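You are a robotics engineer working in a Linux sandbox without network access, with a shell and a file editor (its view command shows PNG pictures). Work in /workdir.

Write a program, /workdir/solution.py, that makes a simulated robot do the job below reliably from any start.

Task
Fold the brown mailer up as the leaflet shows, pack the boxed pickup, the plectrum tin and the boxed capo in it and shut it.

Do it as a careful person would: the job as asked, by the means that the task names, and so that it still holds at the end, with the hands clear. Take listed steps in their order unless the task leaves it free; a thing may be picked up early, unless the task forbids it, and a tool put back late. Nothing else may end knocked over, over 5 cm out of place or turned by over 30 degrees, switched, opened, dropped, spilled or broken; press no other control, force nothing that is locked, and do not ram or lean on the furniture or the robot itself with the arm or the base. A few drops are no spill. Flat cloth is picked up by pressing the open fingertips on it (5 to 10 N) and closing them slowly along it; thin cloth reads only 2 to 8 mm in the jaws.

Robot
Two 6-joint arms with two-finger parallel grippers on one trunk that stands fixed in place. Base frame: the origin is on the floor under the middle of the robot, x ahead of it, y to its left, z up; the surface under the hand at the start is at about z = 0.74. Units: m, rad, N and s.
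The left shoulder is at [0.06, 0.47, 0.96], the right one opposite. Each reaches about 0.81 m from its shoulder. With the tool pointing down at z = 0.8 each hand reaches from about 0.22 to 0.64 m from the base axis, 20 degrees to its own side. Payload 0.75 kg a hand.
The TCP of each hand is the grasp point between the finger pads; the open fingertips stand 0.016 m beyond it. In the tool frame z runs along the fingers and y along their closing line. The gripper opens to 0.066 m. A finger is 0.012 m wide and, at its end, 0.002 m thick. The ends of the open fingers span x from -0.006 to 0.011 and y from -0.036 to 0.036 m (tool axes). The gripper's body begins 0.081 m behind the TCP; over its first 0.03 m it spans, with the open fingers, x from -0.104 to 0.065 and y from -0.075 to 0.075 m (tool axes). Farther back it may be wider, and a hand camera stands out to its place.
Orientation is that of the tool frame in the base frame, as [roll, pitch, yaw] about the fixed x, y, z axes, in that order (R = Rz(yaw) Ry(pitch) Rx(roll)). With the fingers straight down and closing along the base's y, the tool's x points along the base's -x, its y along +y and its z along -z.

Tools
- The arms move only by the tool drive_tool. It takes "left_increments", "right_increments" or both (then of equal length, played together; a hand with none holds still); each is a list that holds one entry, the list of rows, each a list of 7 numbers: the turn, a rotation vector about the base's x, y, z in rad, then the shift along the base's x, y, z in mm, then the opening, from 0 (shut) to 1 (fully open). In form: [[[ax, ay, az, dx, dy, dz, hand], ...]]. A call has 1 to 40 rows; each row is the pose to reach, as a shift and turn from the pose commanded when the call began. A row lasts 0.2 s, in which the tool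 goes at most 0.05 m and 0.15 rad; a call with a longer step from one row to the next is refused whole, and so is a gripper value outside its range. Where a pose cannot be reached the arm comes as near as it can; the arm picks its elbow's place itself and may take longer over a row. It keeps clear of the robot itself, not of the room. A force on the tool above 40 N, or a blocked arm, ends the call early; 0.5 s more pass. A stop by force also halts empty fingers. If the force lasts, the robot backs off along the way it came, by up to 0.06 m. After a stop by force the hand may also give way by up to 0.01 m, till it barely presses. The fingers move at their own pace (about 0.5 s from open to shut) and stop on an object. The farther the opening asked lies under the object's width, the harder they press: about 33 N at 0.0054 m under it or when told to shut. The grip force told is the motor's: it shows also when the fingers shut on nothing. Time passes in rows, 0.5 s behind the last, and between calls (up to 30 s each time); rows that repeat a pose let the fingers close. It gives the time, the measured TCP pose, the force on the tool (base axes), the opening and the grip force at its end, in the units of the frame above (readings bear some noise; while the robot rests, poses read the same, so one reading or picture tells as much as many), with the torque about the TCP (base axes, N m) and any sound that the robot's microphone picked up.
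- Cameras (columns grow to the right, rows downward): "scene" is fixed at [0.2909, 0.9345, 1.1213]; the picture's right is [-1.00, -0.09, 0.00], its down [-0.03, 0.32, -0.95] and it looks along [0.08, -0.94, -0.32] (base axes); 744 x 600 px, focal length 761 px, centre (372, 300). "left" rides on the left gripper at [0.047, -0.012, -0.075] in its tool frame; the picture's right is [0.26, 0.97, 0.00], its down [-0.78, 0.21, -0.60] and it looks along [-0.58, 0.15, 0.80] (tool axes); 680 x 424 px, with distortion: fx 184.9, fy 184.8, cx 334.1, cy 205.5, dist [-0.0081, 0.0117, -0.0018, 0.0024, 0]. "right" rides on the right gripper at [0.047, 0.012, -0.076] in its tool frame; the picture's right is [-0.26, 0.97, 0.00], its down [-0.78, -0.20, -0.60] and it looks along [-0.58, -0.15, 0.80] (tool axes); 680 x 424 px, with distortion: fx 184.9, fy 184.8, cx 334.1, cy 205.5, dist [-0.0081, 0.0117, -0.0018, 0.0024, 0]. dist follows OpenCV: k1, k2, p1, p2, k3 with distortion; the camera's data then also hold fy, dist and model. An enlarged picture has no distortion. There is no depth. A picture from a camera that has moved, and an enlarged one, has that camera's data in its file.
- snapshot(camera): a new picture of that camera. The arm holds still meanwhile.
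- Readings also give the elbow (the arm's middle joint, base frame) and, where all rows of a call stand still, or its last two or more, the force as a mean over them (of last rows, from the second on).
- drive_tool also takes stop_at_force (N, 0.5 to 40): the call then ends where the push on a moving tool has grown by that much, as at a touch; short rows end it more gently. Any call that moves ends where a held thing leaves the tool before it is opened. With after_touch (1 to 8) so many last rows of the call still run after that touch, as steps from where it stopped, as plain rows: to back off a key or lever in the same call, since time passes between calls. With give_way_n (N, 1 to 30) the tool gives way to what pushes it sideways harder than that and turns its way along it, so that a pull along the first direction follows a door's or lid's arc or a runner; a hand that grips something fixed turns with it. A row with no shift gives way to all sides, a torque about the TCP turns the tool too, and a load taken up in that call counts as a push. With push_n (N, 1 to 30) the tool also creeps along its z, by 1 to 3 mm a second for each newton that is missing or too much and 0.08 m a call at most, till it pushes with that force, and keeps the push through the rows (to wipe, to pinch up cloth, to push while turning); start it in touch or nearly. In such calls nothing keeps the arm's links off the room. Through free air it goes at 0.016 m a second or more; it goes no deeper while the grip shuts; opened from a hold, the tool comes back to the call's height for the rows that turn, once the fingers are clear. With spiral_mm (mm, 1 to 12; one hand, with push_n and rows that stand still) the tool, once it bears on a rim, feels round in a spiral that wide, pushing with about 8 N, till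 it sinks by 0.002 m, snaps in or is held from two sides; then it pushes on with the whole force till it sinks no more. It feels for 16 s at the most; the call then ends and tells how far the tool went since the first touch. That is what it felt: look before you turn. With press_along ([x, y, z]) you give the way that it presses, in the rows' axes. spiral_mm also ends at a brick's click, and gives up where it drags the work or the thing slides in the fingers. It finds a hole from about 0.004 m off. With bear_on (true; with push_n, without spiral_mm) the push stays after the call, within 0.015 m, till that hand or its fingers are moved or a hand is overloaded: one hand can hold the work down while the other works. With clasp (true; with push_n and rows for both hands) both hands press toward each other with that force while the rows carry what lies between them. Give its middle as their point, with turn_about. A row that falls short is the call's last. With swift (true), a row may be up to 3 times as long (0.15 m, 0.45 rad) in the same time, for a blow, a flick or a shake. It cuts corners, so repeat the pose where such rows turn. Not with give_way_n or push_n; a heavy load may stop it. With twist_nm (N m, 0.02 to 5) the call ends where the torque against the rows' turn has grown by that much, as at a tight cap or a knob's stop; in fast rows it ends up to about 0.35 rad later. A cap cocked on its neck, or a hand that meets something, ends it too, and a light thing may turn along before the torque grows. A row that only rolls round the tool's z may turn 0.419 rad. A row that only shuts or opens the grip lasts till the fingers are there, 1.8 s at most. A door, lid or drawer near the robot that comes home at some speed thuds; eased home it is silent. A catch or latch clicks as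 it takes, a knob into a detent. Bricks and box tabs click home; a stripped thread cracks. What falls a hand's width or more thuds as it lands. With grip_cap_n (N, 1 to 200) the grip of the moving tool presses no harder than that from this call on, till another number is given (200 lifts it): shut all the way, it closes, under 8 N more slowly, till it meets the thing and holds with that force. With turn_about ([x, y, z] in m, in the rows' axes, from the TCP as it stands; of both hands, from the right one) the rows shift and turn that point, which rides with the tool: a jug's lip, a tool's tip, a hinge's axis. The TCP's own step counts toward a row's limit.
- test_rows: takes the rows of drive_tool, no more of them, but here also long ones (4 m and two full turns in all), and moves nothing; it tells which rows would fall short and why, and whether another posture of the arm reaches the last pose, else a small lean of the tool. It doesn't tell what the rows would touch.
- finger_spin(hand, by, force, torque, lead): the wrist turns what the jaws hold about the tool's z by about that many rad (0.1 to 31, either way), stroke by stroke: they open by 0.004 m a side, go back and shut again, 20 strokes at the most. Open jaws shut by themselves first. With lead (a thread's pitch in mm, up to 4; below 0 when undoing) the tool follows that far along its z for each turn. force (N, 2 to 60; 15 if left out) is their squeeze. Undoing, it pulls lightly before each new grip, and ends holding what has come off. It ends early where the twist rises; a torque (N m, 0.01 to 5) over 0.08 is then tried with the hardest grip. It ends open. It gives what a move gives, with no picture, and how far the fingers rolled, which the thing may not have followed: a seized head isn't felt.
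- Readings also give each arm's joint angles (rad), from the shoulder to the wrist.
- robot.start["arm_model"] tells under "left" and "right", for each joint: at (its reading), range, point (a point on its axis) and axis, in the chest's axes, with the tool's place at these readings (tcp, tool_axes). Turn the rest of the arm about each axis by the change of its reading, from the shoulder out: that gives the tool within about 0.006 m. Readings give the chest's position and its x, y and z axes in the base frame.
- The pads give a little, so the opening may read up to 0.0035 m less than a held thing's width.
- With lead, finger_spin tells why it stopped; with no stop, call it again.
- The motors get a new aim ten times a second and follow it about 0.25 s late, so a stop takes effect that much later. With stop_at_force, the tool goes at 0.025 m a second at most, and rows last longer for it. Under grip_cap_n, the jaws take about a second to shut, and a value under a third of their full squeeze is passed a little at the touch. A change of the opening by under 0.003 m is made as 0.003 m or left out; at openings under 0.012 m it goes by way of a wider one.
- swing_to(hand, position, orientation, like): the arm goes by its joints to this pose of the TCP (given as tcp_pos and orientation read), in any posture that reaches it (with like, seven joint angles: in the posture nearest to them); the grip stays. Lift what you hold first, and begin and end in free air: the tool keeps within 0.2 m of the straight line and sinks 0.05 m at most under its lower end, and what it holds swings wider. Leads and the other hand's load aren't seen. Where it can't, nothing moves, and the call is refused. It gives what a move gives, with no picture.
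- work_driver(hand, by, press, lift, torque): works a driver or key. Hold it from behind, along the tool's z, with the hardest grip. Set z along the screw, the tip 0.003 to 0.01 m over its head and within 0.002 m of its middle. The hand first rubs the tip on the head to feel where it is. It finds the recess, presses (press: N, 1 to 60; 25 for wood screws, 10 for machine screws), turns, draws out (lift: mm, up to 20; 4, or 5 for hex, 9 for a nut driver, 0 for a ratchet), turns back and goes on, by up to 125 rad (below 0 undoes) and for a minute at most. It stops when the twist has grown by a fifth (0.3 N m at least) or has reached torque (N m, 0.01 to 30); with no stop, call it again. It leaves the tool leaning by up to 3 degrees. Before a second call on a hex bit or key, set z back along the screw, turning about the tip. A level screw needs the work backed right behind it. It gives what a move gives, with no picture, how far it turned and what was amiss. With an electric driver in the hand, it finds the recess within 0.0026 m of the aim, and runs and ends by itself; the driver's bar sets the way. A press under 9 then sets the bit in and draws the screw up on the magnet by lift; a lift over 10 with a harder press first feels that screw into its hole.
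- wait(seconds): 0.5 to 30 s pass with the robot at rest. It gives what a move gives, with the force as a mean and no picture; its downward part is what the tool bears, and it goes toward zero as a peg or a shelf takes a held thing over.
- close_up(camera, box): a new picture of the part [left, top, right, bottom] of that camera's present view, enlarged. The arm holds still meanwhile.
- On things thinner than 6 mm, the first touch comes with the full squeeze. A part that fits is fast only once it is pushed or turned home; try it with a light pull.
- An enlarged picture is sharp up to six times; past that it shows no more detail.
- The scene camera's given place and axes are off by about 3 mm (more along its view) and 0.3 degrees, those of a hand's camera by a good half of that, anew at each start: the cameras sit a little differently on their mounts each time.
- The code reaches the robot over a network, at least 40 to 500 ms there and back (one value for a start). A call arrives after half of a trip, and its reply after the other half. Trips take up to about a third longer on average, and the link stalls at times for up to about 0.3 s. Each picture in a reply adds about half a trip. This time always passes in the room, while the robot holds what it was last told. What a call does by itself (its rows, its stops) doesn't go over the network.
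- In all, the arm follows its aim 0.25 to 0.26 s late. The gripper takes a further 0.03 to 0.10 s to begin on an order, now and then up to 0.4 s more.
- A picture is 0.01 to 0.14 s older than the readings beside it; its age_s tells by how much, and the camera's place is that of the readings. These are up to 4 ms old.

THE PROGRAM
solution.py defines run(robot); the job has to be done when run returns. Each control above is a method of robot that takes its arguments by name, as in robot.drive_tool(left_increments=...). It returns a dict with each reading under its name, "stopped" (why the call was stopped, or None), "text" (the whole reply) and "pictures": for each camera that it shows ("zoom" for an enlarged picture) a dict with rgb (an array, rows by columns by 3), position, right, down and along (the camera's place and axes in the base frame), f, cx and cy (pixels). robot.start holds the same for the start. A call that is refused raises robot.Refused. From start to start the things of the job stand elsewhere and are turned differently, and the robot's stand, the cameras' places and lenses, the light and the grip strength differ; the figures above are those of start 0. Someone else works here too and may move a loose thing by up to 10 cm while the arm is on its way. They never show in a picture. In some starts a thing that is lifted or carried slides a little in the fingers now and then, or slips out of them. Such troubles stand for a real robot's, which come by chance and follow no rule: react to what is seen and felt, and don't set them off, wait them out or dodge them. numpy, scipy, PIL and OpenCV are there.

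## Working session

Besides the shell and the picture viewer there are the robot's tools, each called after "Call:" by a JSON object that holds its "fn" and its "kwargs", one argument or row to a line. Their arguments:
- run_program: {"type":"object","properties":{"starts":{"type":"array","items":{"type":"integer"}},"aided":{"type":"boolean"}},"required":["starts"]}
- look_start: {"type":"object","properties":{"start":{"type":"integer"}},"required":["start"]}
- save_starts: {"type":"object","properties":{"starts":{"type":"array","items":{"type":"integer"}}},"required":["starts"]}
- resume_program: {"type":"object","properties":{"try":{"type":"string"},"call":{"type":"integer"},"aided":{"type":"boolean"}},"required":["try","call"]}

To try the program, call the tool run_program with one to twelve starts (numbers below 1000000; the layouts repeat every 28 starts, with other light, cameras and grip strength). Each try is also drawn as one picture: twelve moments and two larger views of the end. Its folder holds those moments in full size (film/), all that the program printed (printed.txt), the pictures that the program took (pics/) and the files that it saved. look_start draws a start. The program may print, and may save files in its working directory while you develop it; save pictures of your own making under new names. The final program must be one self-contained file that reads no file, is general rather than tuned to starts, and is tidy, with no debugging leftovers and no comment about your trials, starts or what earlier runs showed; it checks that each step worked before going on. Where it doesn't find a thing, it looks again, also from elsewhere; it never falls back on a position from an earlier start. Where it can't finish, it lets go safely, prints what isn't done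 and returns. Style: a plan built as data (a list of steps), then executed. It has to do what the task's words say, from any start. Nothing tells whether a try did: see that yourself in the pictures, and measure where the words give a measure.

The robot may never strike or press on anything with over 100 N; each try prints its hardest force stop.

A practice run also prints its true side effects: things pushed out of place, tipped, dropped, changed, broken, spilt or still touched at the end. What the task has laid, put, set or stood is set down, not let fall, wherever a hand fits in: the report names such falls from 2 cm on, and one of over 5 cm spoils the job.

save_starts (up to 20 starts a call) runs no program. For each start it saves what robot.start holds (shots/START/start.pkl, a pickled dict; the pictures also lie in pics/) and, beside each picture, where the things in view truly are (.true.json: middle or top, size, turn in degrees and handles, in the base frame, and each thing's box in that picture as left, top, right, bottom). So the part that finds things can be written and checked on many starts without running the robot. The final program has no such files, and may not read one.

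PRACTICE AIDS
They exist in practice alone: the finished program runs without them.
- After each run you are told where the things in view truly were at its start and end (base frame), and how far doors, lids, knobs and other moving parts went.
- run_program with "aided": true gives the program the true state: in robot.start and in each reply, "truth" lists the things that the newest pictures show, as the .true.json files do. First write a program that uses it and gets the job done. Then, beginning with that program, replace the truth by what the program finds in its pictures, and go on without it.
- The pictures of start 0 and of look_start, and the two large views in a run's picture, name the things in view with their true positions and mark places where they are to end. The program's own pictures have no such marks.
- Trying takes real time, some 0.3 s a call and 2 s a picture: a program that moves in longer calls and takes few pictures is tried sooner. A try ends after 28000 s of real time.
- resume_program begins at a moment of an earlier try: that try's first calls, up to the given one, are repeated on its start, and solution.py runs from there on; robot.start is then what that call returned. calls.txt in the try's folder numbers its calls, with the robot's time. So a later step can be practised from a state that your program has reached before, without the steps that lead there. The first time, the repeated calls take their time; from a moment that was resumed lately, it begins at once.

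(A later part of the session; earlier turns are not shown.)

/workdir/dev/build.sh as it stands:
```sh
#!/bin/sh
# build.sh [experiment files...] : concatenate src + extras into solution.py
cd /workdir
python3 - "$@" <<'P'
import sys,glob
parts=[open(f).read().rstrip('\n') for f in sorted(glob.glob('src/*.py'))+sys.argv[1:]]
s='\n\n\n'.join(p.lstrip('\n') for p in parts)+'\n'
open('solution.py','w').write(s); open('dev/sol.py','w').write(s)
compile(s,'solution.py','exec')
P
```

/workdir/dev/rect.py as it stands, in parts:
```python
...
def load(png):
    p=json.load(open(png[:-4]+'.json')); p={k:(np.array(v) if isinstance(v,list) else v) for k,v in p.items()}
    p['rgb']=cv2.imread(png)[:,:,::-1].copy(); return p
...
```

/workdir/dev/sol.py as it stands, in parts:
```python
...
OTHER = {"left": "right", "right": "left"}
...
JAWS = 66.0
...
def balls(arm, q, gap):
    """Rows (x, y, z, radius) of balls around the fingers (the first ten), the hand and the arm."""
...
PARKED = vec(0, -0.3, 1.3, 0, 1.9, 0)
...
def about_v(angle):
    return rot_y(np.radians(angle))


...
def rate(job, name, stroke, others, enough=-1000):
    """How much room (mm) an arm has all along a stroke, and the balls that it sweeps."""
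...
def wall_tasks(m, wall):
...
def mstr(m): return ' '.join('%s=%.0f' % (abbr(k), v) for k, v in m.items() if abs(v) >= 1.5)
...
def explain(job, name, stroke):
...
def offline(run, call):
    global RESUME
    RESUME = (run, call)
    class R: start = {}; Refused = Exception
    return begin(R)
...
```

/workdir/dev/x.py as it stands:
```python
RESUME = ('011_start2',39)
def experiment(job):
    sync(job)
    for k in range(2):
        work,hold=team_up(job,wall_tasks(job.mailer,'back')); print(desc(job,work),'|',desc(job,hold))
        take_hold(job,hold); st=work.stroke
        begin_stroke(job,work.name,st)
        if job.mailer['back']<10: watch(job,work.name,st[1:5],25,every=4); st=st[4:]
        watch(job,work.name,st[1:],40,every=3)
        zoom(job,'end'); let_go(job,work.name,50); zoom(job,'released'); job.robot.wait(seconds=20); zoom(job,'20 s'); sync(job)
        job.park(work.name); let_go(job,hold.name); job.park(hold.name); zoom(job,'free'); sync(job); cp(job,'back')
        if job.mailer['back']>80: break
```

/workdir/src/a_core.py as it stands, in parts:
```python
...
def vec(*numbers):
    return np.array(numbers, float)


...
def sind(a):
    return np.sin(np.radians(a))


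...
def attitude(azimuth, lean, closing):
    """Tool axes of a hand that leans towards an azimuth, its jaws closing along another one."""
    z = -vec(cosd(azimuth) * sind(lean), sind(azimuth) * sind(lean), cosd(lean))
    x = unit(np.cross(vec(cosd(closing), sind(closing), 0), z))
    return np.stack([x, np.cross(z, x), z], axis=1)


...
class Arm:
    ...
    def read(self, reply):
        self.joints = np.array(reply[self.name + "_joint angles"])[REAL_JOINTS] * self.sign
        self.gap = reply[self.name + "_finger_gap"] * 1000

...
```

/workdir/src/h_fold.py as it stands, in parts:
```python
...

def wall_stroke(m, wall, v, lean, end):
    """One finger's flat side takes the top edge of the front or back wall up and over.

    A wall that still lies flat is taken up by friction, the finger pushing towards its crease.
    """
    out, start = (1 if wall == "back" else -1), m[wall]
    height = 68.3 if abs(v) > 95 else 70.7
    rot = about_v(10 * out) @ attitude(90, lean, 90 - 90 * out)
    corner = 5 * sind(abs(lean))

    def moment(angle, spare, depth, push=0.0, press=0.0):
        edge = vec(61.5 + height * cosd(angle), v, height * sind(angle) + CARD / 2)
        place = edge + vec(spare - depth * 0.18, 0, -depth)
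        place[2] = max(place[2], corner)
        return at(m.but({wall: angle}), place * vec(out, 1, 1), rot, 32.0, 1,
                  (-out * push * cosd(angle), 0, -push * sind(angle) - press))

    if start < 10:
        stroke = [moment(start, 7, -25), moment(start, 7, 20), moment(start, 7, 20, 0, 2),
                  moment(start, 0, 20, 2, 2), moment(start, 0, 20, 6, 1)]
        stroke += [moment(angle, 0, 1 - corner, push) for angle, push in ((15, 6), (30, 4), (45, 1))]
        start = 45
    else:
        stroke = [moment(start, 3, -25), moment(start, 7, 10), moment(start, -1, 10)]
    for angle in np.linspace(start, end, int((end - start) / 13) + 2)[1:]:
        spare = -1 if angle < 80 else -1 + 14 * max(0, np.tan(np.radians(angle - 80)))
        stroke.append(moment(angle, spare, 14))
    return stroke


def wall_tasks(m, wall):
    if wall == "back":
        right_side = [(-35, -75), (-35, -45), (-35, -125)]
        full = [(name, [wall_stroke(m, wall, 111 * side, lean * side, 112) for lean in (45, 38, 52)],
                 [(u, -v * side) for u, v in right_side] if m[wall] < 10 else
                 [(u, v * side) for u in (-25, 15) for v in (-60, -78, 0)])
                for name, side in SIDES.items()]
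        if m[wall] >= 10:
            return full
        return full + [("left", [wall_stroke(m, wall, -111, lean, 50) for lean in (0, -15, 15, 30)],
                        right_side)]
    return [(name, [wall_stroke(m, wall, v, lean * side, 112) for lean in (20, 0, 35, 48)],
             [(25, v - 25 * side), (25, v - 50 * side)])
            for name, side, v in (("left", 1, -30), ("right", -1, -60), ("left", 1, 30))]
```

View /workdir/dev/leaf.png

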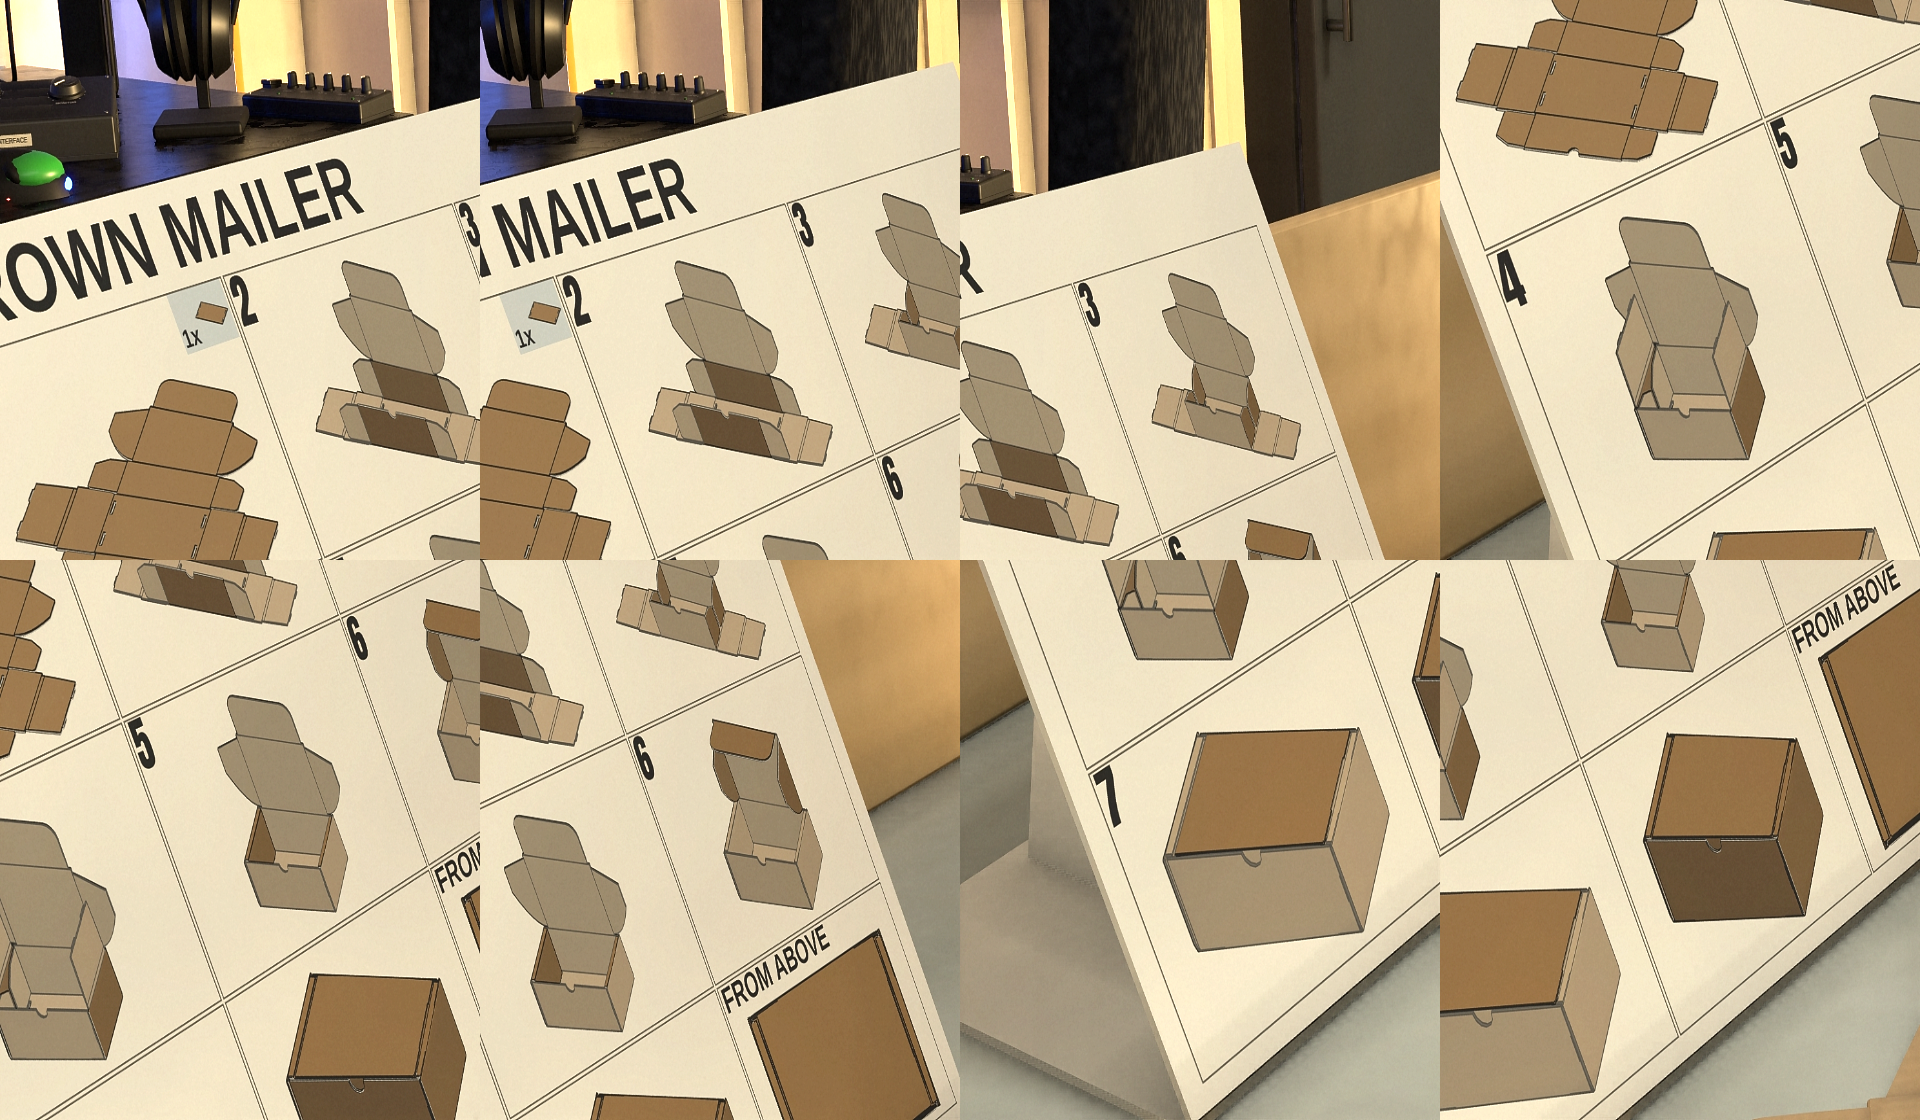

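View /workdir/start0/pics/000_scene.png

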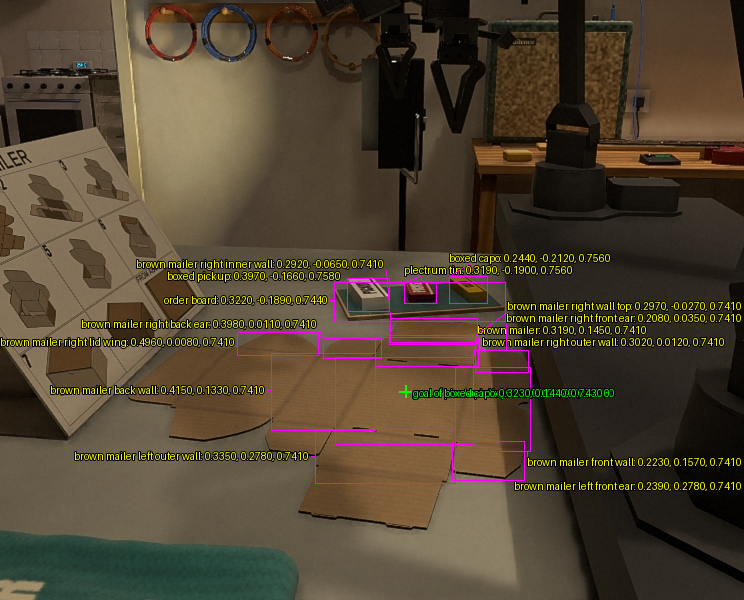

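```bash
cd /workdir && sh dev/build.sh dev/hook.py dev/x.py && cat > dev/t5.py <<'E'
import sys; sys.path.insert(0,'dev')
from sol import *
job=offline('011_start2',39); L=pickle.load(open('dev/layouts.pkl','rb'))
print(mstr(job.mailer), job.things.keys())
for name,strokes,places in wall_tasks(job.mailer,'back'):
    print(name, [rate(job,name,s,balls(job.arms[OTHER[name]],PARKED,JAWS))[0] for s in strokes])
    explain(job,name,strokes[0])
E
python3 dev/t5.py | head -80
```

```text
x=302 y=154 yaw=11 dict_keys([])
left [np.float64(-14.280304821846581), np.float64(-11.671818730456003), np.float64(-1.6302461943380955)]
 roll
   [126. 111.  29.] [-0.07, 0.53, 2.12, -1.3, 0.85, 2.25] around 85 #34 card 45 #18
   [117. 111.   6.] [-0.07, 0.59, 2.14, -1.37, 0.82, 2.35] around 85 #34 card 22 #18
   [117. 111.   6.] [-0.07, 0.59, 2.14, -1.37, 0.82, 2.35] around 85 #34 card 22 #18
   [110. 111.   6.] [-0.08, 0.58, 2.16, -1.39, 0.82, 2.37] around 85 #34 card 22 #18
   [110. 111.   6.] [-0.08, 0.58, 2.16, -1.39, 0.82, 2.37] around 85 #34 card 22 #18
   [112. 111.  24.] [-0.08, 0.53, 2.17, -1.34, 0.83, 2.31] around 85 #34 card 40 #18
   [105. 111.  41.] [-0.08, 0.46, 2.2, -1.32, 0.84, 2.27] around 85 #34 card 30 #13
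   [ 94. 111.  55.] [-0.09, 0.4, 2.25, -1.31, 0.84, 2.24] around 85 #34 card 12 #13
   [ 80. 111.  47.] [-0.11, 0.4, 2.3, -1.37, 0.82, 2.31] around 85 #34 card 5 #13
   [ 69. 111.  53.] [-0.12, 0.36, 2.34, -1.39, 0.81, 2.31] around 85 #34 card 8 #12
   [ 56. 111.  57.] [-0.14, 0.33, 2.38, -1.41, 0.8, 2.32] around 83 #14 card -7 #19
   [ 45. 111.  58.] [-0.15, 0.31, 2.42, -1.43, 0.79, 2.34] around 74 #14 card -19 #19
   [ 35. 111.  57.] [-0.16, 0.3, 2.46, -1.47, 0.78, 2.37] around 65 #14 card 4 #19
   [ 25. 111.  53.] [-0.18, 0.3, 2.49, -1.51, 0.77, 2.42] around 55 #14 card 7 #10
 roll
   [126. 111.  29.] [-0.05, 0.54, 2.13, -1.3, 0.85, -0.86] around 85 #34 card 22 #20
   [117. 111.   6.] [-0.06, 0.6, 2.14, -1.37, 0.82, -0.77] around 85 #34 card -1 #20
   [117. 111.   6.] [-0.06, 0.6, 2.14, -1.37, 0.82, -0.77] around 85 #34 card -1 #20
   [110. 111.   6.] [-0.07, 0.59, 2.17, -1.39, 0.82, -0.74] around 85 #34 card -1 #20
   [110. 111.   6.] [-0.07, 0.59, 2.17, -1.39, 0.82, -0.74] around 85 #34 card -1 #20
   [112. 111.  24.] [-0.06, 0.54, 2.17, -1.35, 0.83, -0.81] around 85 #34 card 17 #20
   [105. 111.  41.] [-0.07, 0.47, 2.21, -1.33, 0.84, -0.85] around 85 #34 card 30 #14
   [ 94. 111.  55.] [-0.08, 0.41, 2.25, -1.32, 0.84, -0.87] around 85 #34 card 14 #14
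   [ 80. 111.  47.] [-0.09, 0.42, 2.3, -1.38, 0.82, -0.81] around 85 #34 card 10 #14
   [ 69. 111.  53.] [-0.11, 0.38, 2.35, -1.39, 0.81, -0.8] around 85 #34 card 12 #15
   [ 56. 111.  57.] [-0.12, 0.34, 2.39, -1.42, 0.8, -0.79] around 80 #13 card -5 #18
   [ 45. 111.  58.] [-0.13, 0.32, 2.43, -1.44, 0.79, -0.77] around 71 #13 card -20 #18
   [ 35. 111.  57.] [-0.15, 0.31, 2.47, -1.48, 0.78, -0.73] around 61 #13 card -3 #18
   [ 25. 111.  53.] [-0.16, 0.32, 2.5, -1.52, 0.78, -0.69] around 51 #13 card 13 #17
right [-1000, -1000, -1000]
 roll
   unreach [ 125.5 -111.    29.1]
   unreach [ 117.4 -111.     6.3]
   unreach [ 117.4 -111.     6.3]
   unreach [ 110.4 -111.     6.3]
   unreach [ 110.4 -111.     6.3]
   [ 112. -111.   24.] [0.73, 1.15, 0.8, 0.89, 1.03, 1.77] around 85 #34 card 17 #20
   [ 105. -111.   41.] [0.73, 1.09, 0.88, 0.9, 1.02, 1.77] around 85 #34 card 30 #17
   [  94. -111.   55.] [0.74, 1.02, 0.97, 0.91, 1.0, 1.76] around 85 #34 card 14 #17
   [  80. -111.   47.] [0.76, 0.99, 1.06, 0.95, 0.95, 1.7] around 85 #34 card 10 #17
   [  69. -111.   53.] [0.77, 0.94, 1.14, 0.96, 0.93, 1.68] around 85 #34 card 12 #16
   [  56. -111.   57.] [0.78, 0.9, 1.21, 0.98, 0.9, 1.66] around 85 #34 card -5 #18
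   [  45. -111.   58.] [0.79, 0.87, 1.27, 1.0, 0.88, 1.64] around 85 #34 card -20 #18
   [  35. -111.   57.] [0.81, 0.84, 1.33, 1.03, 0.85, 1.61] around 85 #34 card -3 #18
   [  25. -111.   53.] [0.82, 0.83, 1.37, 1.05, 0.83, 1.58] around 85 #34 card 13 #14
 roll
   unreach [ 125.5 -111.    29.1]
   unreach [ 117.4 -111.     6.3]
   unreach [ 117.4 -111.     6.3]
   unreach [ 110.4 -111.     6.3]
   unreach [ 110.4 -111.     6.3]
   unreach [ 112.2 -111.    24.3]
   [ 105. -111.   41.] [0.74, 1.1, 0.85, 0.89, 1.03, -1.34] around 85 #34 card 30 #10
   [  94. -111.   55.] [0.75, 1.03, 0.94, 0.9, 1.01, -1.36] around 85 #34 card 12 #10
   [  80. -111.   47.] [0.76, 0.99, 1.04, 0.93, 0.96, -1.41] around 85 #34 card 5 #10
   [  69. -111.   53.] [0.77, 0.94, 1.12, 0.95, 0.94, -1.43] around 85 #34 card 8 #11
   [  56. -111.   57.] [0.79, 0.9, 1.19, 0.97, 0.91, -1.45] around 85 #34 card -7 #19
   [  45. -111.   58.] [0.8, 0.87, 1.25, 0.99, 0.89, -1.48] around 85 #34 card -19 #19
   [  35. -111.   57.] [0.81, 0.84, 1.3, 1.01, 0.86, -1.5] around 85 #34 card 4 #19
   [  25. -111.   53.] [0.82, 0.83, 1.35, 1.04, 0.84, -1.53] around 85 #34 card 7 #13
left [np.float64(-5.3775408434260505), -1000, np.float64(-8.644494558026224), np.float64(-15.505118231497331)]
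 roll
   [ 126. -111.   29.] [-0.73, 1.05, 0.76, -0.22, 1.41, 0.67] around 85 #34 card 102 #13
   [ 117. -111.    3.] [-0.74, 1.07, 0.82, -0.22, 1.34, 0.67] around 85 #34 card 76 #13
   [ 117. -111.    3.] [-0.74, 1.07, 0.82, -0.22, 1.34, 0.67] around 85 #34 card 76 #13
   [ 110. -111.    3.] [-0.75, 1.05, 0.86, -0.22, 1.32, 0.66] around 85 #34 card 76 #13
   [ 110. -111.    3.] [-0.75, 1.05, 0.86, -0.22, 1.32, 0.66] around 85 #34 card 76 #13
   [ 112. -111.   21.] [-0.75, 1.02, 0.86, -0.22, 1.35, 0.66] around 85 #34 card 58 #13
   [ 105. -111.   37.] [-0.76, 0.97, 0.89, -0.22, 1.36, 0.65] around 85 #34 card 34 #13
   [  94. -111.   51.] [-0.78, 0.92, 0.94, -0.22, 1.36, 0.63] around 85 #34 card 5 #17
   [  86. -111.   42.] [-0.79, 0.92, 0.98, -0.23, 1.32, 0.63] around 85 #34 card -10 #13
 roll
   [ 126. -111.   29.] [-0.72, 1.02, 0.83, -0.22, 1.38, -2.46] around 85 #34 card 102 #10
   [ 117. -111.    3.] [-0.74, 1.04, 0.88, -0.22, 1.31, -2.46] around 85 #34 card 76 #10
   [ 117. -111.    3.] [-0.74, 1.04, 0.88, -0.22, 1.31, -2.46] around 85 #34 card 76 #10
   [ 110. -111.    3.] [-0.75, 1.02, 0.92, -0.22, 1.29, -2.47] around 85 #34 card 76 #10
   [ 110. -111.    3.] [-0.75, 1.02, 0.92, -0.22, 1.29, -2.47] around 85 #34 card 76 #10
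```

```bash
cd /workdir && python3 - <<'E'
s=open('src/h_fold.py').read()
s=s.replace('''def wall_stroke(m, wall, v, lean, end):''','''def wall_stroke(m, wall, v, leans, end, tilts=(10, 10)):''')
s=s.replace('''    rot = about_v(10 * out) @ attitude(90, lean, 90 - 90 * out)
    corner = 5 * sind(abs(lean))

    def moment(angle, spare, depth, push=0.0, press=0.0):
''','''    corner = 5 * sind(abs(leans[0]))

    def moment(angle, spare, depth, push=0.0, press=0.0):
        lean, tilt = (np.interp(angle, (15, min(end, 75)), pair) for pair in (leans, tilts))
        rot = about_v(tilt * out) @ attitude(90, lean, 90 - 90 * out)
''')
s=s.replace("depth * 0.18","depth * sind(tilt)")
s=s.replace("[wall_stroke(m, wall, 111 * side, lean * side, 112) for lean in (45, 38, 52)]","[wall_stroke(m, wall, 111 * side, vec(*leans) * side, 112)\n                        for leans in ((45, 62), (35, 56), (50, 68))]")
s=s.replace("[wall_stroke(m, wall, -111, lean, 50) for lean in (0, -15, 15, 30)]","[wall_stroke(m, wall, -111, (lean, lean), 48, (10, -8))\n                                for lean in (0, -15, 15, 30)]")
s=s.replace("wall_stroke(m, wall, v, lean * side, 112)","wall_stroke(m, wall, v, (lean * side,) * 2, 112)")
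open('src/h_fold.py','w').write(s)
E
sh dev/build.sh dev/hook.py dev/x.py && python3 dev/t4.py
```

```text
0 0 left 12 at [ 118. -111.    4.] lean 18 az 57 clo | right 2 at [ -35. -125.    3.] lean 45 az -93 close 87  0.3
0 25 left 13 at [105. 111.  23.] lean 49 az 81 close  | right 0 at [-25. -60.   3.] lean 30 az -123 close -123  0.5
1 0 left 13 at [ 118. -111.    4.] lean 18 az 57 clo | right 7 at [ -35. -125.    3.] lean 30 az -121 close -3 0.3
1 25 left 6 at [105. 111.  23.] lean 49 az 81 close - | right 7 at [-25. -60.   3.] lean 30 az -151 close 29 ca 0.3
2 0 left 14 at [ 118. -111.    4.] lean 18 az 57 clo | right 7 at [ -35. -125.    3.] lean 30 az -111 close -2 0.1
2 25 left 13 at [105. 111.  23.] lean 49 az 81 close  | right 4 at [-25. -60.   3.] lean 30 az -141 close 39 ca 0.1
3 0 left 14 at [ 118. -111.    3.] lean 10 az -0 clo | right 8 at [-35. -75.   3.] lean 45 az -134 close 136 c 0.1
3 25 no room for both hands back=25 x=316 y=243 yaw=34
4 0 no room for both hands x=324 y=123 yaw=-34
4 25 no room for both hands back=25 x=324 y=123 yaw=-34
5 0 right 13 at [ 118. -111.    6.] lean 46 az -80 c | left -0 at [-35. -45.   3.] lean 30 az 117 close -153 c 0.3
5 25 right 13 at [ 105. -111.   23.] lean 49 az -81 c | left 4 at [-25.  60.   3.] lean 30 az 117 close -63 cam 0.2
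6 0 left 14 at [ 118. -111.    3.] lean 10 az 0 clos | right 10 at [-35. -75.   3.] lean 30 az -167 close -77  0.1
6 25 no room for both hands back=25 x=335 y=203 yaw=37
7 0 left 13 at [ 118. -111.    4.] lean 18 az 57 clo | right 7 at [ -35. -125.    3.] lean 30 az -111 close -2 0.1
7 25 left 13 at [105. 111.  23.] lean 49 az 81 close  | right 8 at [-25. -78.   3.] lean 30 az -141 close -51 c 0.1
8 0 left 13 at [ 118. -111.    3.] lean 10 az 0 clos | right 3 at [ -35. -125.    3.] lean 45 az -110 close 16 0.1
8 25 no room for both hands back=25 x=341 y=294 yaw=10
9 0 left 12 at [ 118. -111.    3.] lean 10 az -0 clo | right 5 at [ -35. -125.    3.] lean 45 az -119 close 61 0.2
9 25 left 4 at [105. 111.  23.] lean 40 az 78 close - | right 5 at [-25. -78.   3.] lean 30 az -149 close 31 ca 0.2
10 0 left 14 at [ 118. -111.    3.] lean 10 az 0 clos | right 7 at [-35. -75.   3.] lean 45 az -134 close 136 c 0.1
10 25 left 13 at [105. 111.  23.] lean 49 az 81 close  | right -0 at [-25. -78.   3.] lean 30 az -134 close -44  0.2
11 0 left 14 at [ 118. -111.    3.] lean 10 az 0 clos | right 8 at [-35. -75.   3.] lean 45 az -143 close 127 c 0.1
11 25 left 13 at [105. 111.  23.] lean 49 az 81 close  | right 2 at [-25. -78.   3.] lean 30 az -113 close -113  0.1
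12 0 left 13 at [118. 111.   6.] lean 46 az 80 close  | right 5 at [-35.  75.   3.] lean 45 az -143 close 37 ca 0.1
12 25 left 13 at [105. 111.  23.] lean 49 az 81 close  | right 12 at [-25. -60.   3.] lean 30 az -143 close -53  0.0
13 0 left 9 at [ 118. -111.    4.] lean 18 az 57 clos | right 8 at [ -35. -125.    3.] lean 30 az -92 close -2  0.3
13 25 left 2 at [105. 111.  23.] lean 40 az 78 close 0 | right 6 at [-25. -78.   3.] lean 30 az -152 close 28 ca 0.1
14 0 left 14 at [ 118. -111.    3.] lean 10 az 0 clos | right 4 at [ -35. -125.    3.] lean 45 az -135 close 13 0.1
14 25 no room for both hands back=25 x=338 y=289 yaw=5
15 0 no room for both hands x=299 y=243 yaw=-26
15 25 no room for both hands back=25 x=299 y=243 yaw=-26
16 0 left 14 at [ 118. -111.    3.] lean 10 az -0 clo | right 11 at [-35. -45.   3.] lean 30 az -168 close -168 0.1
16 25 left 0 at [105. 111.  23.] lean 40 az 78 close 0 | right 13 at [-25. -60.   3.] lean 30 az -138 close -48  0.0
17 0 left 9 at [ 118. -111.    5.] lean 31 az 73 clos | right 10 at [ -35. -125.    3.] lean 30 az -118 close - 0.5
17 25 left 13 at [105. 111.  23.] lean 49 az 81 close  | right 4 at [-25. -60.   3.] lean 30 az -118 close -118  0.6
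18 0 left 15 at [ 118. -111.    3.] lean 10 az 0 clos | right 10 at [-35. -75.   3.] lean 30 az -167 close -77  0.1
18 25 no room for both hands back=25 x=312 y=187 yaw=37
19 0 left 12 at [ 118. -111.    5.] lean 31 az 73 clo | right 10 at [ -35. -125.    3.] lean 30 az -128 close 5 0.1
19 25 left 13 at [105. 111.  23.] lean 49 az 81 close  | right 11 at [-25. -78.   3.] lean 30 az -158 close -158 0.1
20 0 left 14 at [ 118. -111.    3.] lean 10 az 0 clos | right 2 at [ -35. -125.    3.] lean 45 az -153 close 11 0.1
20 25 no room for both hands back=25 x=383 y=263 yaw=23
21 0 left 13 at [ 118. -111.    3.] lean 10 az 0 clos | right -2 at [ -35. -125.    3.] lean 45 az -115 close 6 0.1
21 25 no room for both hands back=25 x=370 y=291 yaw=-15
22 0 left 13 at [ 118. -111.    3.] lean 10 az -0 clo | right 3 at [-35. -75.   3.] lean 45 az -138 close 132 c 0.1
22 25 left 13 at [105. 111.  23.] lean 49 az 81 close  | right -5 at [-25. -78.   3.] lean 45 az -108 close 72 c 0.1
23 0 left 14 at [ 118. -111.    4.] lean 18 az 57 clo | right 8 at [ -35. -125.    3.] lean 30 az -123 close -3 0.1
23 25 left 4 at [105. 111.  23.] lean 40 az 78 close 0 | right 8 at [-25. -60.   3.] lean 30 az -153 close 27 ca 0.1
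24 0 no room for both hands x=288 y=138 yaw=-15
24 25 right 13 at [ 105. -111.   23.] lean 49 az -81 c | left 3 at [-25.  60.   3.] lean 30 az 115 close -65 cam 0.6
25 0 left 12 at [ 118. -111.    5.] lean 31 az 73 clo | right -3 at [ -35. -125.    3.] lean 45 az -60 close -1 0.4
25 25 right 13 at [ 105. -111.   23.] lean 49 az -81 c | left 0 at [-25.  60.   3.] lean 30 az 110 close -70 cam 0.5
26 0 left 12 at [ 118. -111.    5.] lean 31 az 73 clo | right 9 at [ -35. -125.    3.] lean 30 az -79 close 11  0.4
26 25 left 13 at [105. 111.  23.] lean 49 az 81 close  | right 4 at [-25. -60.   3.] lean 30 az -139 close 41 ca 0.5
27 0 left 13 at [ 118. -111.    4.] lean 18 az 57 clo | right 7 at [ -35. -125.    3.] lean 30 az -140 close -5 0.1
27 25 left 13 at [105. 111.  23.] lean 49 az 81 close  | right -11 at [-25. -78.   3.] lean 45 az -140 close 130 0.1
```

Call:
{"fn": "resume_program", "kwargs": {
  "try": "011_start2",
  "call": 39,
  "aided": true
}}

```text
start 2: the program ran to its end; ended at 205 s after 39 calls; force stops 0; side effects: none; picture: runs/017_start2/film.png
truly, at the start (base frame, m): brown mailer middle [0.307, 0.152, 0.741], turned -79.0 degrees; boxed pickup middle [0.437, -0.263, 0.758], turned -101.0 degrees; brown mailer inside top [0.311, 0.153, 0.743], turned -79.0 degrees; plectrum tin middle [0.358, -0.243, 0.756], turned -110.0 degrees; boxed capo middle [0.282, -0.224, 0.756], turned -99.0 degrees; brown mailer back wall middle [0.402, 0.17, 0.741], turned to -0.0 degrees (shut 90.0, open 0.0); brown mailer right outer wall middle [0.331, 0.021, 0.741], turned to 0.0 degrees (shut 90.0, open 0.0); brown mailer right back ear middle [0.423, 0.049, 0.741], turned to 0.0 degrees (shut 90.0, open 0.0); brown mailer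 right wall top middle [0.338, -0.018, 0.741], turned to 0.0 degrees (shut 90.0, open 0.0); brown mailer front wall middle [0.212, 0.135, 0.741], turned to 0.0 degrees (shut 90.0, open 0.0); brown mailer right front ear middle [0.235, 0.014, 0.741], turned to -0.0 degrees (shut 90.0, open 0.0); brown mailer right inner wall middle [0.345, -0.055, 0.741], turned to 0.0 degrees (shut 90.0, open 0.0); brown mailer lid middle [0.496, 0.188, 0.741], turned to -0.0 degrees (shut 90.0, open 0.0); brown mailer right lid wing middle [0.517, 0.076, 0.741], turned to 0.0 degrees (shut 90.0, open 0.0); brown mailer left outer wall middle [0.282, 0.284, 0.741], turned to 0.0 degrees (shut 90.0, open 0.0); brown mailer left back ear middle [0.378, 0.29, 0.741], turned to 0.0 degrees (shut 90.0, open 0.0)
truly, at the end (base frame, m): brown mailer middle [0.297, 0.158, 0.742], turned -76.0 degrees; boxed pickup middle [0.437, -0.263, 0.758], turned -101.0 degrees; brown mailer inside top [0.301, 0.159, 0.743], turned -76.0 degrees; plectrum tin middle [0.358, -0.243, 0.756], turned -110.0 degrees; boxed capo middle [0.282, -0.224, 0.756], turned -99.0 degrees
truly, parts that move: brown mailer back wall turns from 90 (shut) to 0 (open) degrees: -0 at the start, -0 to 0.3 on the way, 0.1 at the end; brown mailer right outer wall turns from 90 (shut) to 0 (open) degrees: 0 at the start, 0 to 0 on the way, 0 at the end; brown mailer right back ear turns from 90 (shut) to 0 (open) degrees: 0 at the start, 0 to 0.6 on the way, 0.6 at the end; brown mailer right wall top turns from 90 (shut) to 0 (open) degrees: 0 at the start, 0 to 0.2 on the way, 0.2 at the end; brown mailer front wall turns from 90 (shut) to 0 (open) degrees: 0 at the start, 0 to 0.1 on the way, 0.1 at the end; brown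 mailer right front ear turns from 90 (shut) to 0 (open) degrees: -0 at the start, -0 to 0.1 on the way, 0.1 at the end; brown mailer right inner wall turns from 90 (shut) to 0 (open) degrees: 0 at the start, 0 to 0 on the way, -0 at the end; brown mailer lid turns from 90 (shut) to 0 (open) degrees: -0 at the start, -0.1 to -0 on the way, -0.1 at the end
left 14 at [ 118. -111.    4.] lean 18 az 57 close -0 cam [-0.   1.  -0.3] | right 7 at [ -35. -125.    3.] lean 30 az -111 close -21 cam [0.3 0.8 0.5]
    err [1.7 2.7 0.6] gap 34  45 3 T: x=304 y=155 yaw=11
    err [-3.  -1.1 -1.9] gap 32  47 2 T: x=301 y=155 yaw=12
    err [ 3.1 -1.2  3.5] gap 32  49 5 T: x=301 y=155 yaw=12
  50 end T: x=301 y=155 yaw=12
  52 released T: x=301 y=155 yaw=12
  54 20 s T: x=301 y=155 yaw=12
  58 free T: x=302 y=156 yaw=12
== CP 58 back t=147
left 13 at [ 118. -111.    3.] lean 10 az 0 close 180 cam [ 0. -1.  0.] | right 3 at [ -35. -125.    3.] lean 45 az -112 close 68 cam [-0.9  0.4  0. ]
    err [3.2 6.7 0.4] gap 34  65 3 T: x=299 y=158 yaw=13
    err [-5.2  1.1 -2.9] gap 32  67 2 T: x=297 y=158 yaw=14
    err [0.9 2.6 0.2] gap 32  69 5 T: x=297 y=158 yaw=14
  70 end T: x=297 y=158 yaw=14
  72 released T: x=297 y=158 yaw=14
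  74 20 s T: x=297 y=158 yaw=14
  78 free T: x=297 y=158 yaw=14
== CP 78 back t=205
```

```bash
cd /workdir && ls runs/017_start2/pics | head -30; cat dev/mont.py; cat runs/017_start2/calls.txt | sed -n 40,60p | cut -c1-200; for r in 014 015 016; do echo == $r; head -c 2500 runs/${r}_start2/printed.txt; done
```

```text
060_left.json
060_left.png
063_left.json
063_left.png
065_left.json
065_left.png
066_zoom.json
066_zoom.png
068_zoom.json
068_zoom.png
071_zoom.json
071_zoom.png
076_zoom.json
076_zoom.png
085_left.json
085_left.png
087_left.json
087_left.png
089_left.json
089_left.png
090_zoom.json
090_zoom.png
092_zoom.json
092_zoom.png
095_zoom.json
095_zoom.png
100_zoom.json
100_zoom.png
import cv2,sys,numpy as np,glob
# mont.py out cols width gain files...
out,cols,w,gain=sys.argv[1],int(sys.argv[2]),int(sys.argv[3]),float(sys.argv[4])
ims=[]
for f in sys.argv[5:]:
    im=cv2.imread(f); im=(255*(im/255.)**(1/gain)).astype(np.uint8)
    im=cv2.resize(im,(w,int(im.shape[0]*w/im.shape[1])),interpolation=cv2.INTER_AREA)
    cv2.putText(im,f.split('/')[-1][:-4],(4,16),0,.55,(0,255,255),2); ims.append(im)
H=max(i.shape[0] for i in ims); ims=[np.pad(i,((0,H-i.shape[0]),(0,0),(0,0))) for i in ims]
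while len(ims)%cols: ims.append(ims[0]*0)
cv2.imwrite(out,np.vstack([np.hstack(ims[i:i+cols]) for i in range(0,len(ims),cols)]))
40 97.1 s drive_tool
41 99.7 s drive_tool
42 104.5 s drive_tool
43 105.5 s drive_tool
44 108.7 s drive_tool
45 108.8 s snapshot
46 111.3 s drive_tool
47 111.4 s snapshot
48 112.8 s drive_tool
49 112.8 s snapshot
50 113.0 s close_up
51 114.8 s drive_tool
52 114.9 s close_up
53 135.6 s wait
54 135.7 s close_up
55 139.7 s drive_tool
56 142.3 s drive_tool
57 147.2 s drive_tool
58 147.3 s close_up
59 153.6 s drive_tool
60 154.6 s drive_tool
== 014
    err [-0.7  2.3  0. ] gap 66  43 1 T: x=307 y=152 yaw=11
    err [-2.5  0.7  0.2] gap 66  45 3 T: x=307 y=167 yaw=9
    left tip [-2.5  0.7  2.8] aim [0.  0.  2.6] gap 65.9 F [ 3.  -7.6 -1.4]
  47  T: x=307 y=168 yaw=9
    err [-0.8 -1.3  0.1] gap 66  50 1 T: x=307 y=168 yaw=9
    err [-4.6 -2.2 -0.1] gap 66  52 3 T: x=306 y=187 yaw=8
    left tip [-4.6 -2.2  2.5] aim [0.  0.  2.6] gap 65.9 F [ 2.8 -8.8  2.5]
  54  T: x=306 y=188 yaw=8
    err [ 0.6 -0.3  0.4] gap 0  57 1 T: x=307 y=187 yaw=8
    err [-2.5 -1.7  0. ] gap 0  59 3 T: x=307 y=210 yaw=7
    left tip [-2.5 -1.7  2.6] aim [0.  0.  2.6] gap 0.0 F [ 2.6 -5.6  1.2]
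  61  T: x=307 y=211 yaw=7
    err [-1.8 -0.3  2. ] gap 66  64 1 T: x=307 y=210 yaw=7
    err [ 0.4 -3.   2.4] gap 66  66 3 T: x=309 y=230 yaw=6
    left tip [ 0.4 -3.   5. ] aim [0.  0.  2.6] gap 65.9 F [ 3.1 -5.1  2.1]
  68  T: x=309 y=231 yaw=6
== 015
gap 0.0 f 4 d 60 speed 15
    err [-1.7 -2.4  0.6] gap 0  44 0 T: x=305 y=157 yaw=11
    err [-2.7 -2.6  0.2] gap 0  46 1 T: x=305 y=171 yaw=10
    err [-2.1 -1.9  0.5] gap 0  48 2 T: x=307 y=193 yaw=10
gap 0.0 f 8 d -60 speed 100
    err [5.6 4.7 0.4] gap 0  54 0 T: x=308 y=191 yaw=10
    err [ 7.8  7.6 -0.3] gap 0  56 1 T: x=311 y=175 yaw=10
    err [10.8  8.5 -0.4] gap 0  58 2 T: x=314 y=149 yaw=10
gap 0.0 f 8 d 60 speed 40
    err [-1.  -3.9  3.4] gap 0  63 0 T: x=312 y=147 yaw=10
    err [-2.3 -4.4  2.8] gap 0  65 1 T: x=313 y=162 yaw=10
    err [-2.3 -4.2  3.3] gap 0  67 2 T: x=313 y=186 yaw=10
gap 0.0 f 8 d -60 speed 40
    err [7.5 3.1 2.6] gap 0  73 0 T: x=319 y=183 yaw=10
    err [15.1  8.8  2.7] gap 0  75 1 T: x=326 y=170 yaw=10
    err [20.8  9.2  3.2] gap 0  77 2 T: x=332 y=142 yaw=11
gap 0.0 f 14 d 60 speed 40
    err [-4.  -5.4 -0.7] gap 0  83 0 T: x=324 y=142 yaw=11
    err [-6.5 -8.1  0.1] gap 0  85 1 T: x=322 y=158 yaw=10
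    err [-7.6 -7.4 -0.5] gap 0  87 2 T: x=322 y=183 yaw=10
== 016
== CP 51 held t=119
 roll
   unreach [ 120.7 -111.    27.8]
   [ 105. -111.   39.] [0.74, 1.1, 0.83, 0.82, 1.05, 1.84] around 85 #34 card 28 #17
   [  25. -111.   54.] [0.82, 0.83, 1.34, 0.96, 0.85, 1.67] around 57 #5 card 8 #14
 roll
   unreach [ 120.7 -111.    27.8]
   [ 105. -111.   39.] [0.75, 1.11, 0.79, 0.81, 1.07, -1.28] around 85 #34 card 29 #10
   [  25. -111.   54.] [0.83, 0.83, 1.31, 0.95, 0.86, -1.44] around 57 #0 card 2 #13
Traceback (most recent call last):
  File "solution.py", line 951, in run
    try: experiment(job)
         ~~~~~~~~~~^^^^^
  File "solution.py", line 1012, in experiment
    st=best_stroke(job,'right',[st]); print(rate(job,'right',st))
  File "solution.py", line 843, in best_stroke
    raise Failed(f"no room for the {name} hand")
<run_path>.Failed: no room for the right hand
```

```bash
cd /workdir && python3 dev/mont.py dev/m.png 3 660 1.4 runs/017_start2/pics/{060_left,063_left,065_left,085_left,087_left,066_zoom}.png; for r in 012 013; do echo == $r; head -c 3000 runs/${r}_start2/printed.txt; done; ls runs/013_start2
```

```text
== 012
    right finger [  95.6 -158.9    0.9] err [ 0.6 -1.   0.5] gap 65.9 F [2.  0.8 4.6]
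    right finger [  92.5 -151.     0.5] err [-2.6  0.1 -0.2] gap 65.9 F [ -7.7 -17.9   4.9]
  46 push T: x=308 y=151 yaw=11
    right finger [  93.2 -150.9    3.1] err [-1.8 -0.2 -1.9] gap 65.9 F [ 7.  -7.4 -6.7]
  48 a5 T: x=308 y=151 yaw=11 RBE=3
    right finger [  60.4 -111.7   17. ] err [-36.6  36.7   2.9] gap 65.9 F [ 4.8  3.7 -6. ]
  50 a15 T: x=308 y=152 yaw=11
    right finger [  63.9 -109.7   32.7] err [-32.7  27.7  -3.2] gap 65.9 F [-3.5 -1.1 -3.9]
  52 a40 T: x=308 y=152 yaw=11
  54 rest T: x=308 y=152 yaw=11
    right finger [  94.6 -156.5   -0.1] err [-0.4  1.4 -0.5] gap 65.9 F [1.7 1.  9.3]
    right finger [  95.4 -149.    -0.4] err [ 0.5  2.  -0.9] gap 65.9 F [-16.5 -26.4   7.5]
  59 push T: x=308 y=152 yaw=11
    right finger [  96.1 -148.6   -0.3] err [ 1.1  1.9 -5.2] gap 65.9 F [ 5.6 -8.3 -5.3]
  61 a5 T: x=308 y=152 yaw=12
    right finger [  96.3 -147.9    6.8] err [ 1.1  1.  -7.8] gap 65.9 F [ 2.5 -9.7 -5.5]
  63 a15 T: x=308 y=152 yaw=12 RBE=7
    right finger [  96.1 -141.2   27.1] err [ 1.1 -3.4 -9.1] gap 65.9 F [-14.7 -22.7   5. ]
  65 a40 T: x=308 y=153 yaw=12 RBE=29
  67 rest T: x=308 y=153 yaw=12 RBE=10
== CP 67 ear set t=139
== 013
  44 slid T: x=309 y=150 yaw=11
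    left tip [ 0.9  2.2 32.8] aim [ 0.   0.  32.6] gap 65.9 F [-0.1  0.3 -6.6]
    left tip [-18.8 -70.3   3.7] aim [-20.  -70.    2.6] gap 0.0 F [-0.2  0.7 14.6]
== CP 47 held t=108
Traceback (most recent call last):
  File "solution.py", line 951, in run
    try: experiment(job)
         ~~~~~~~~~~^^^^^
  File "solution.py", line 998, in experiment
    st=best_stroke(job,'right',[raise_back(job.mailer)]); print(rate(job,'right',st))
  File "solution.py", line 843, in best_stroke
    raise Failed(f"no room for the {name} hand")
<run_path>.Failed: no room for the right hand

calls.txt
cp_47.pkl
film
film.png
pics
printed.txt
solution.py
```

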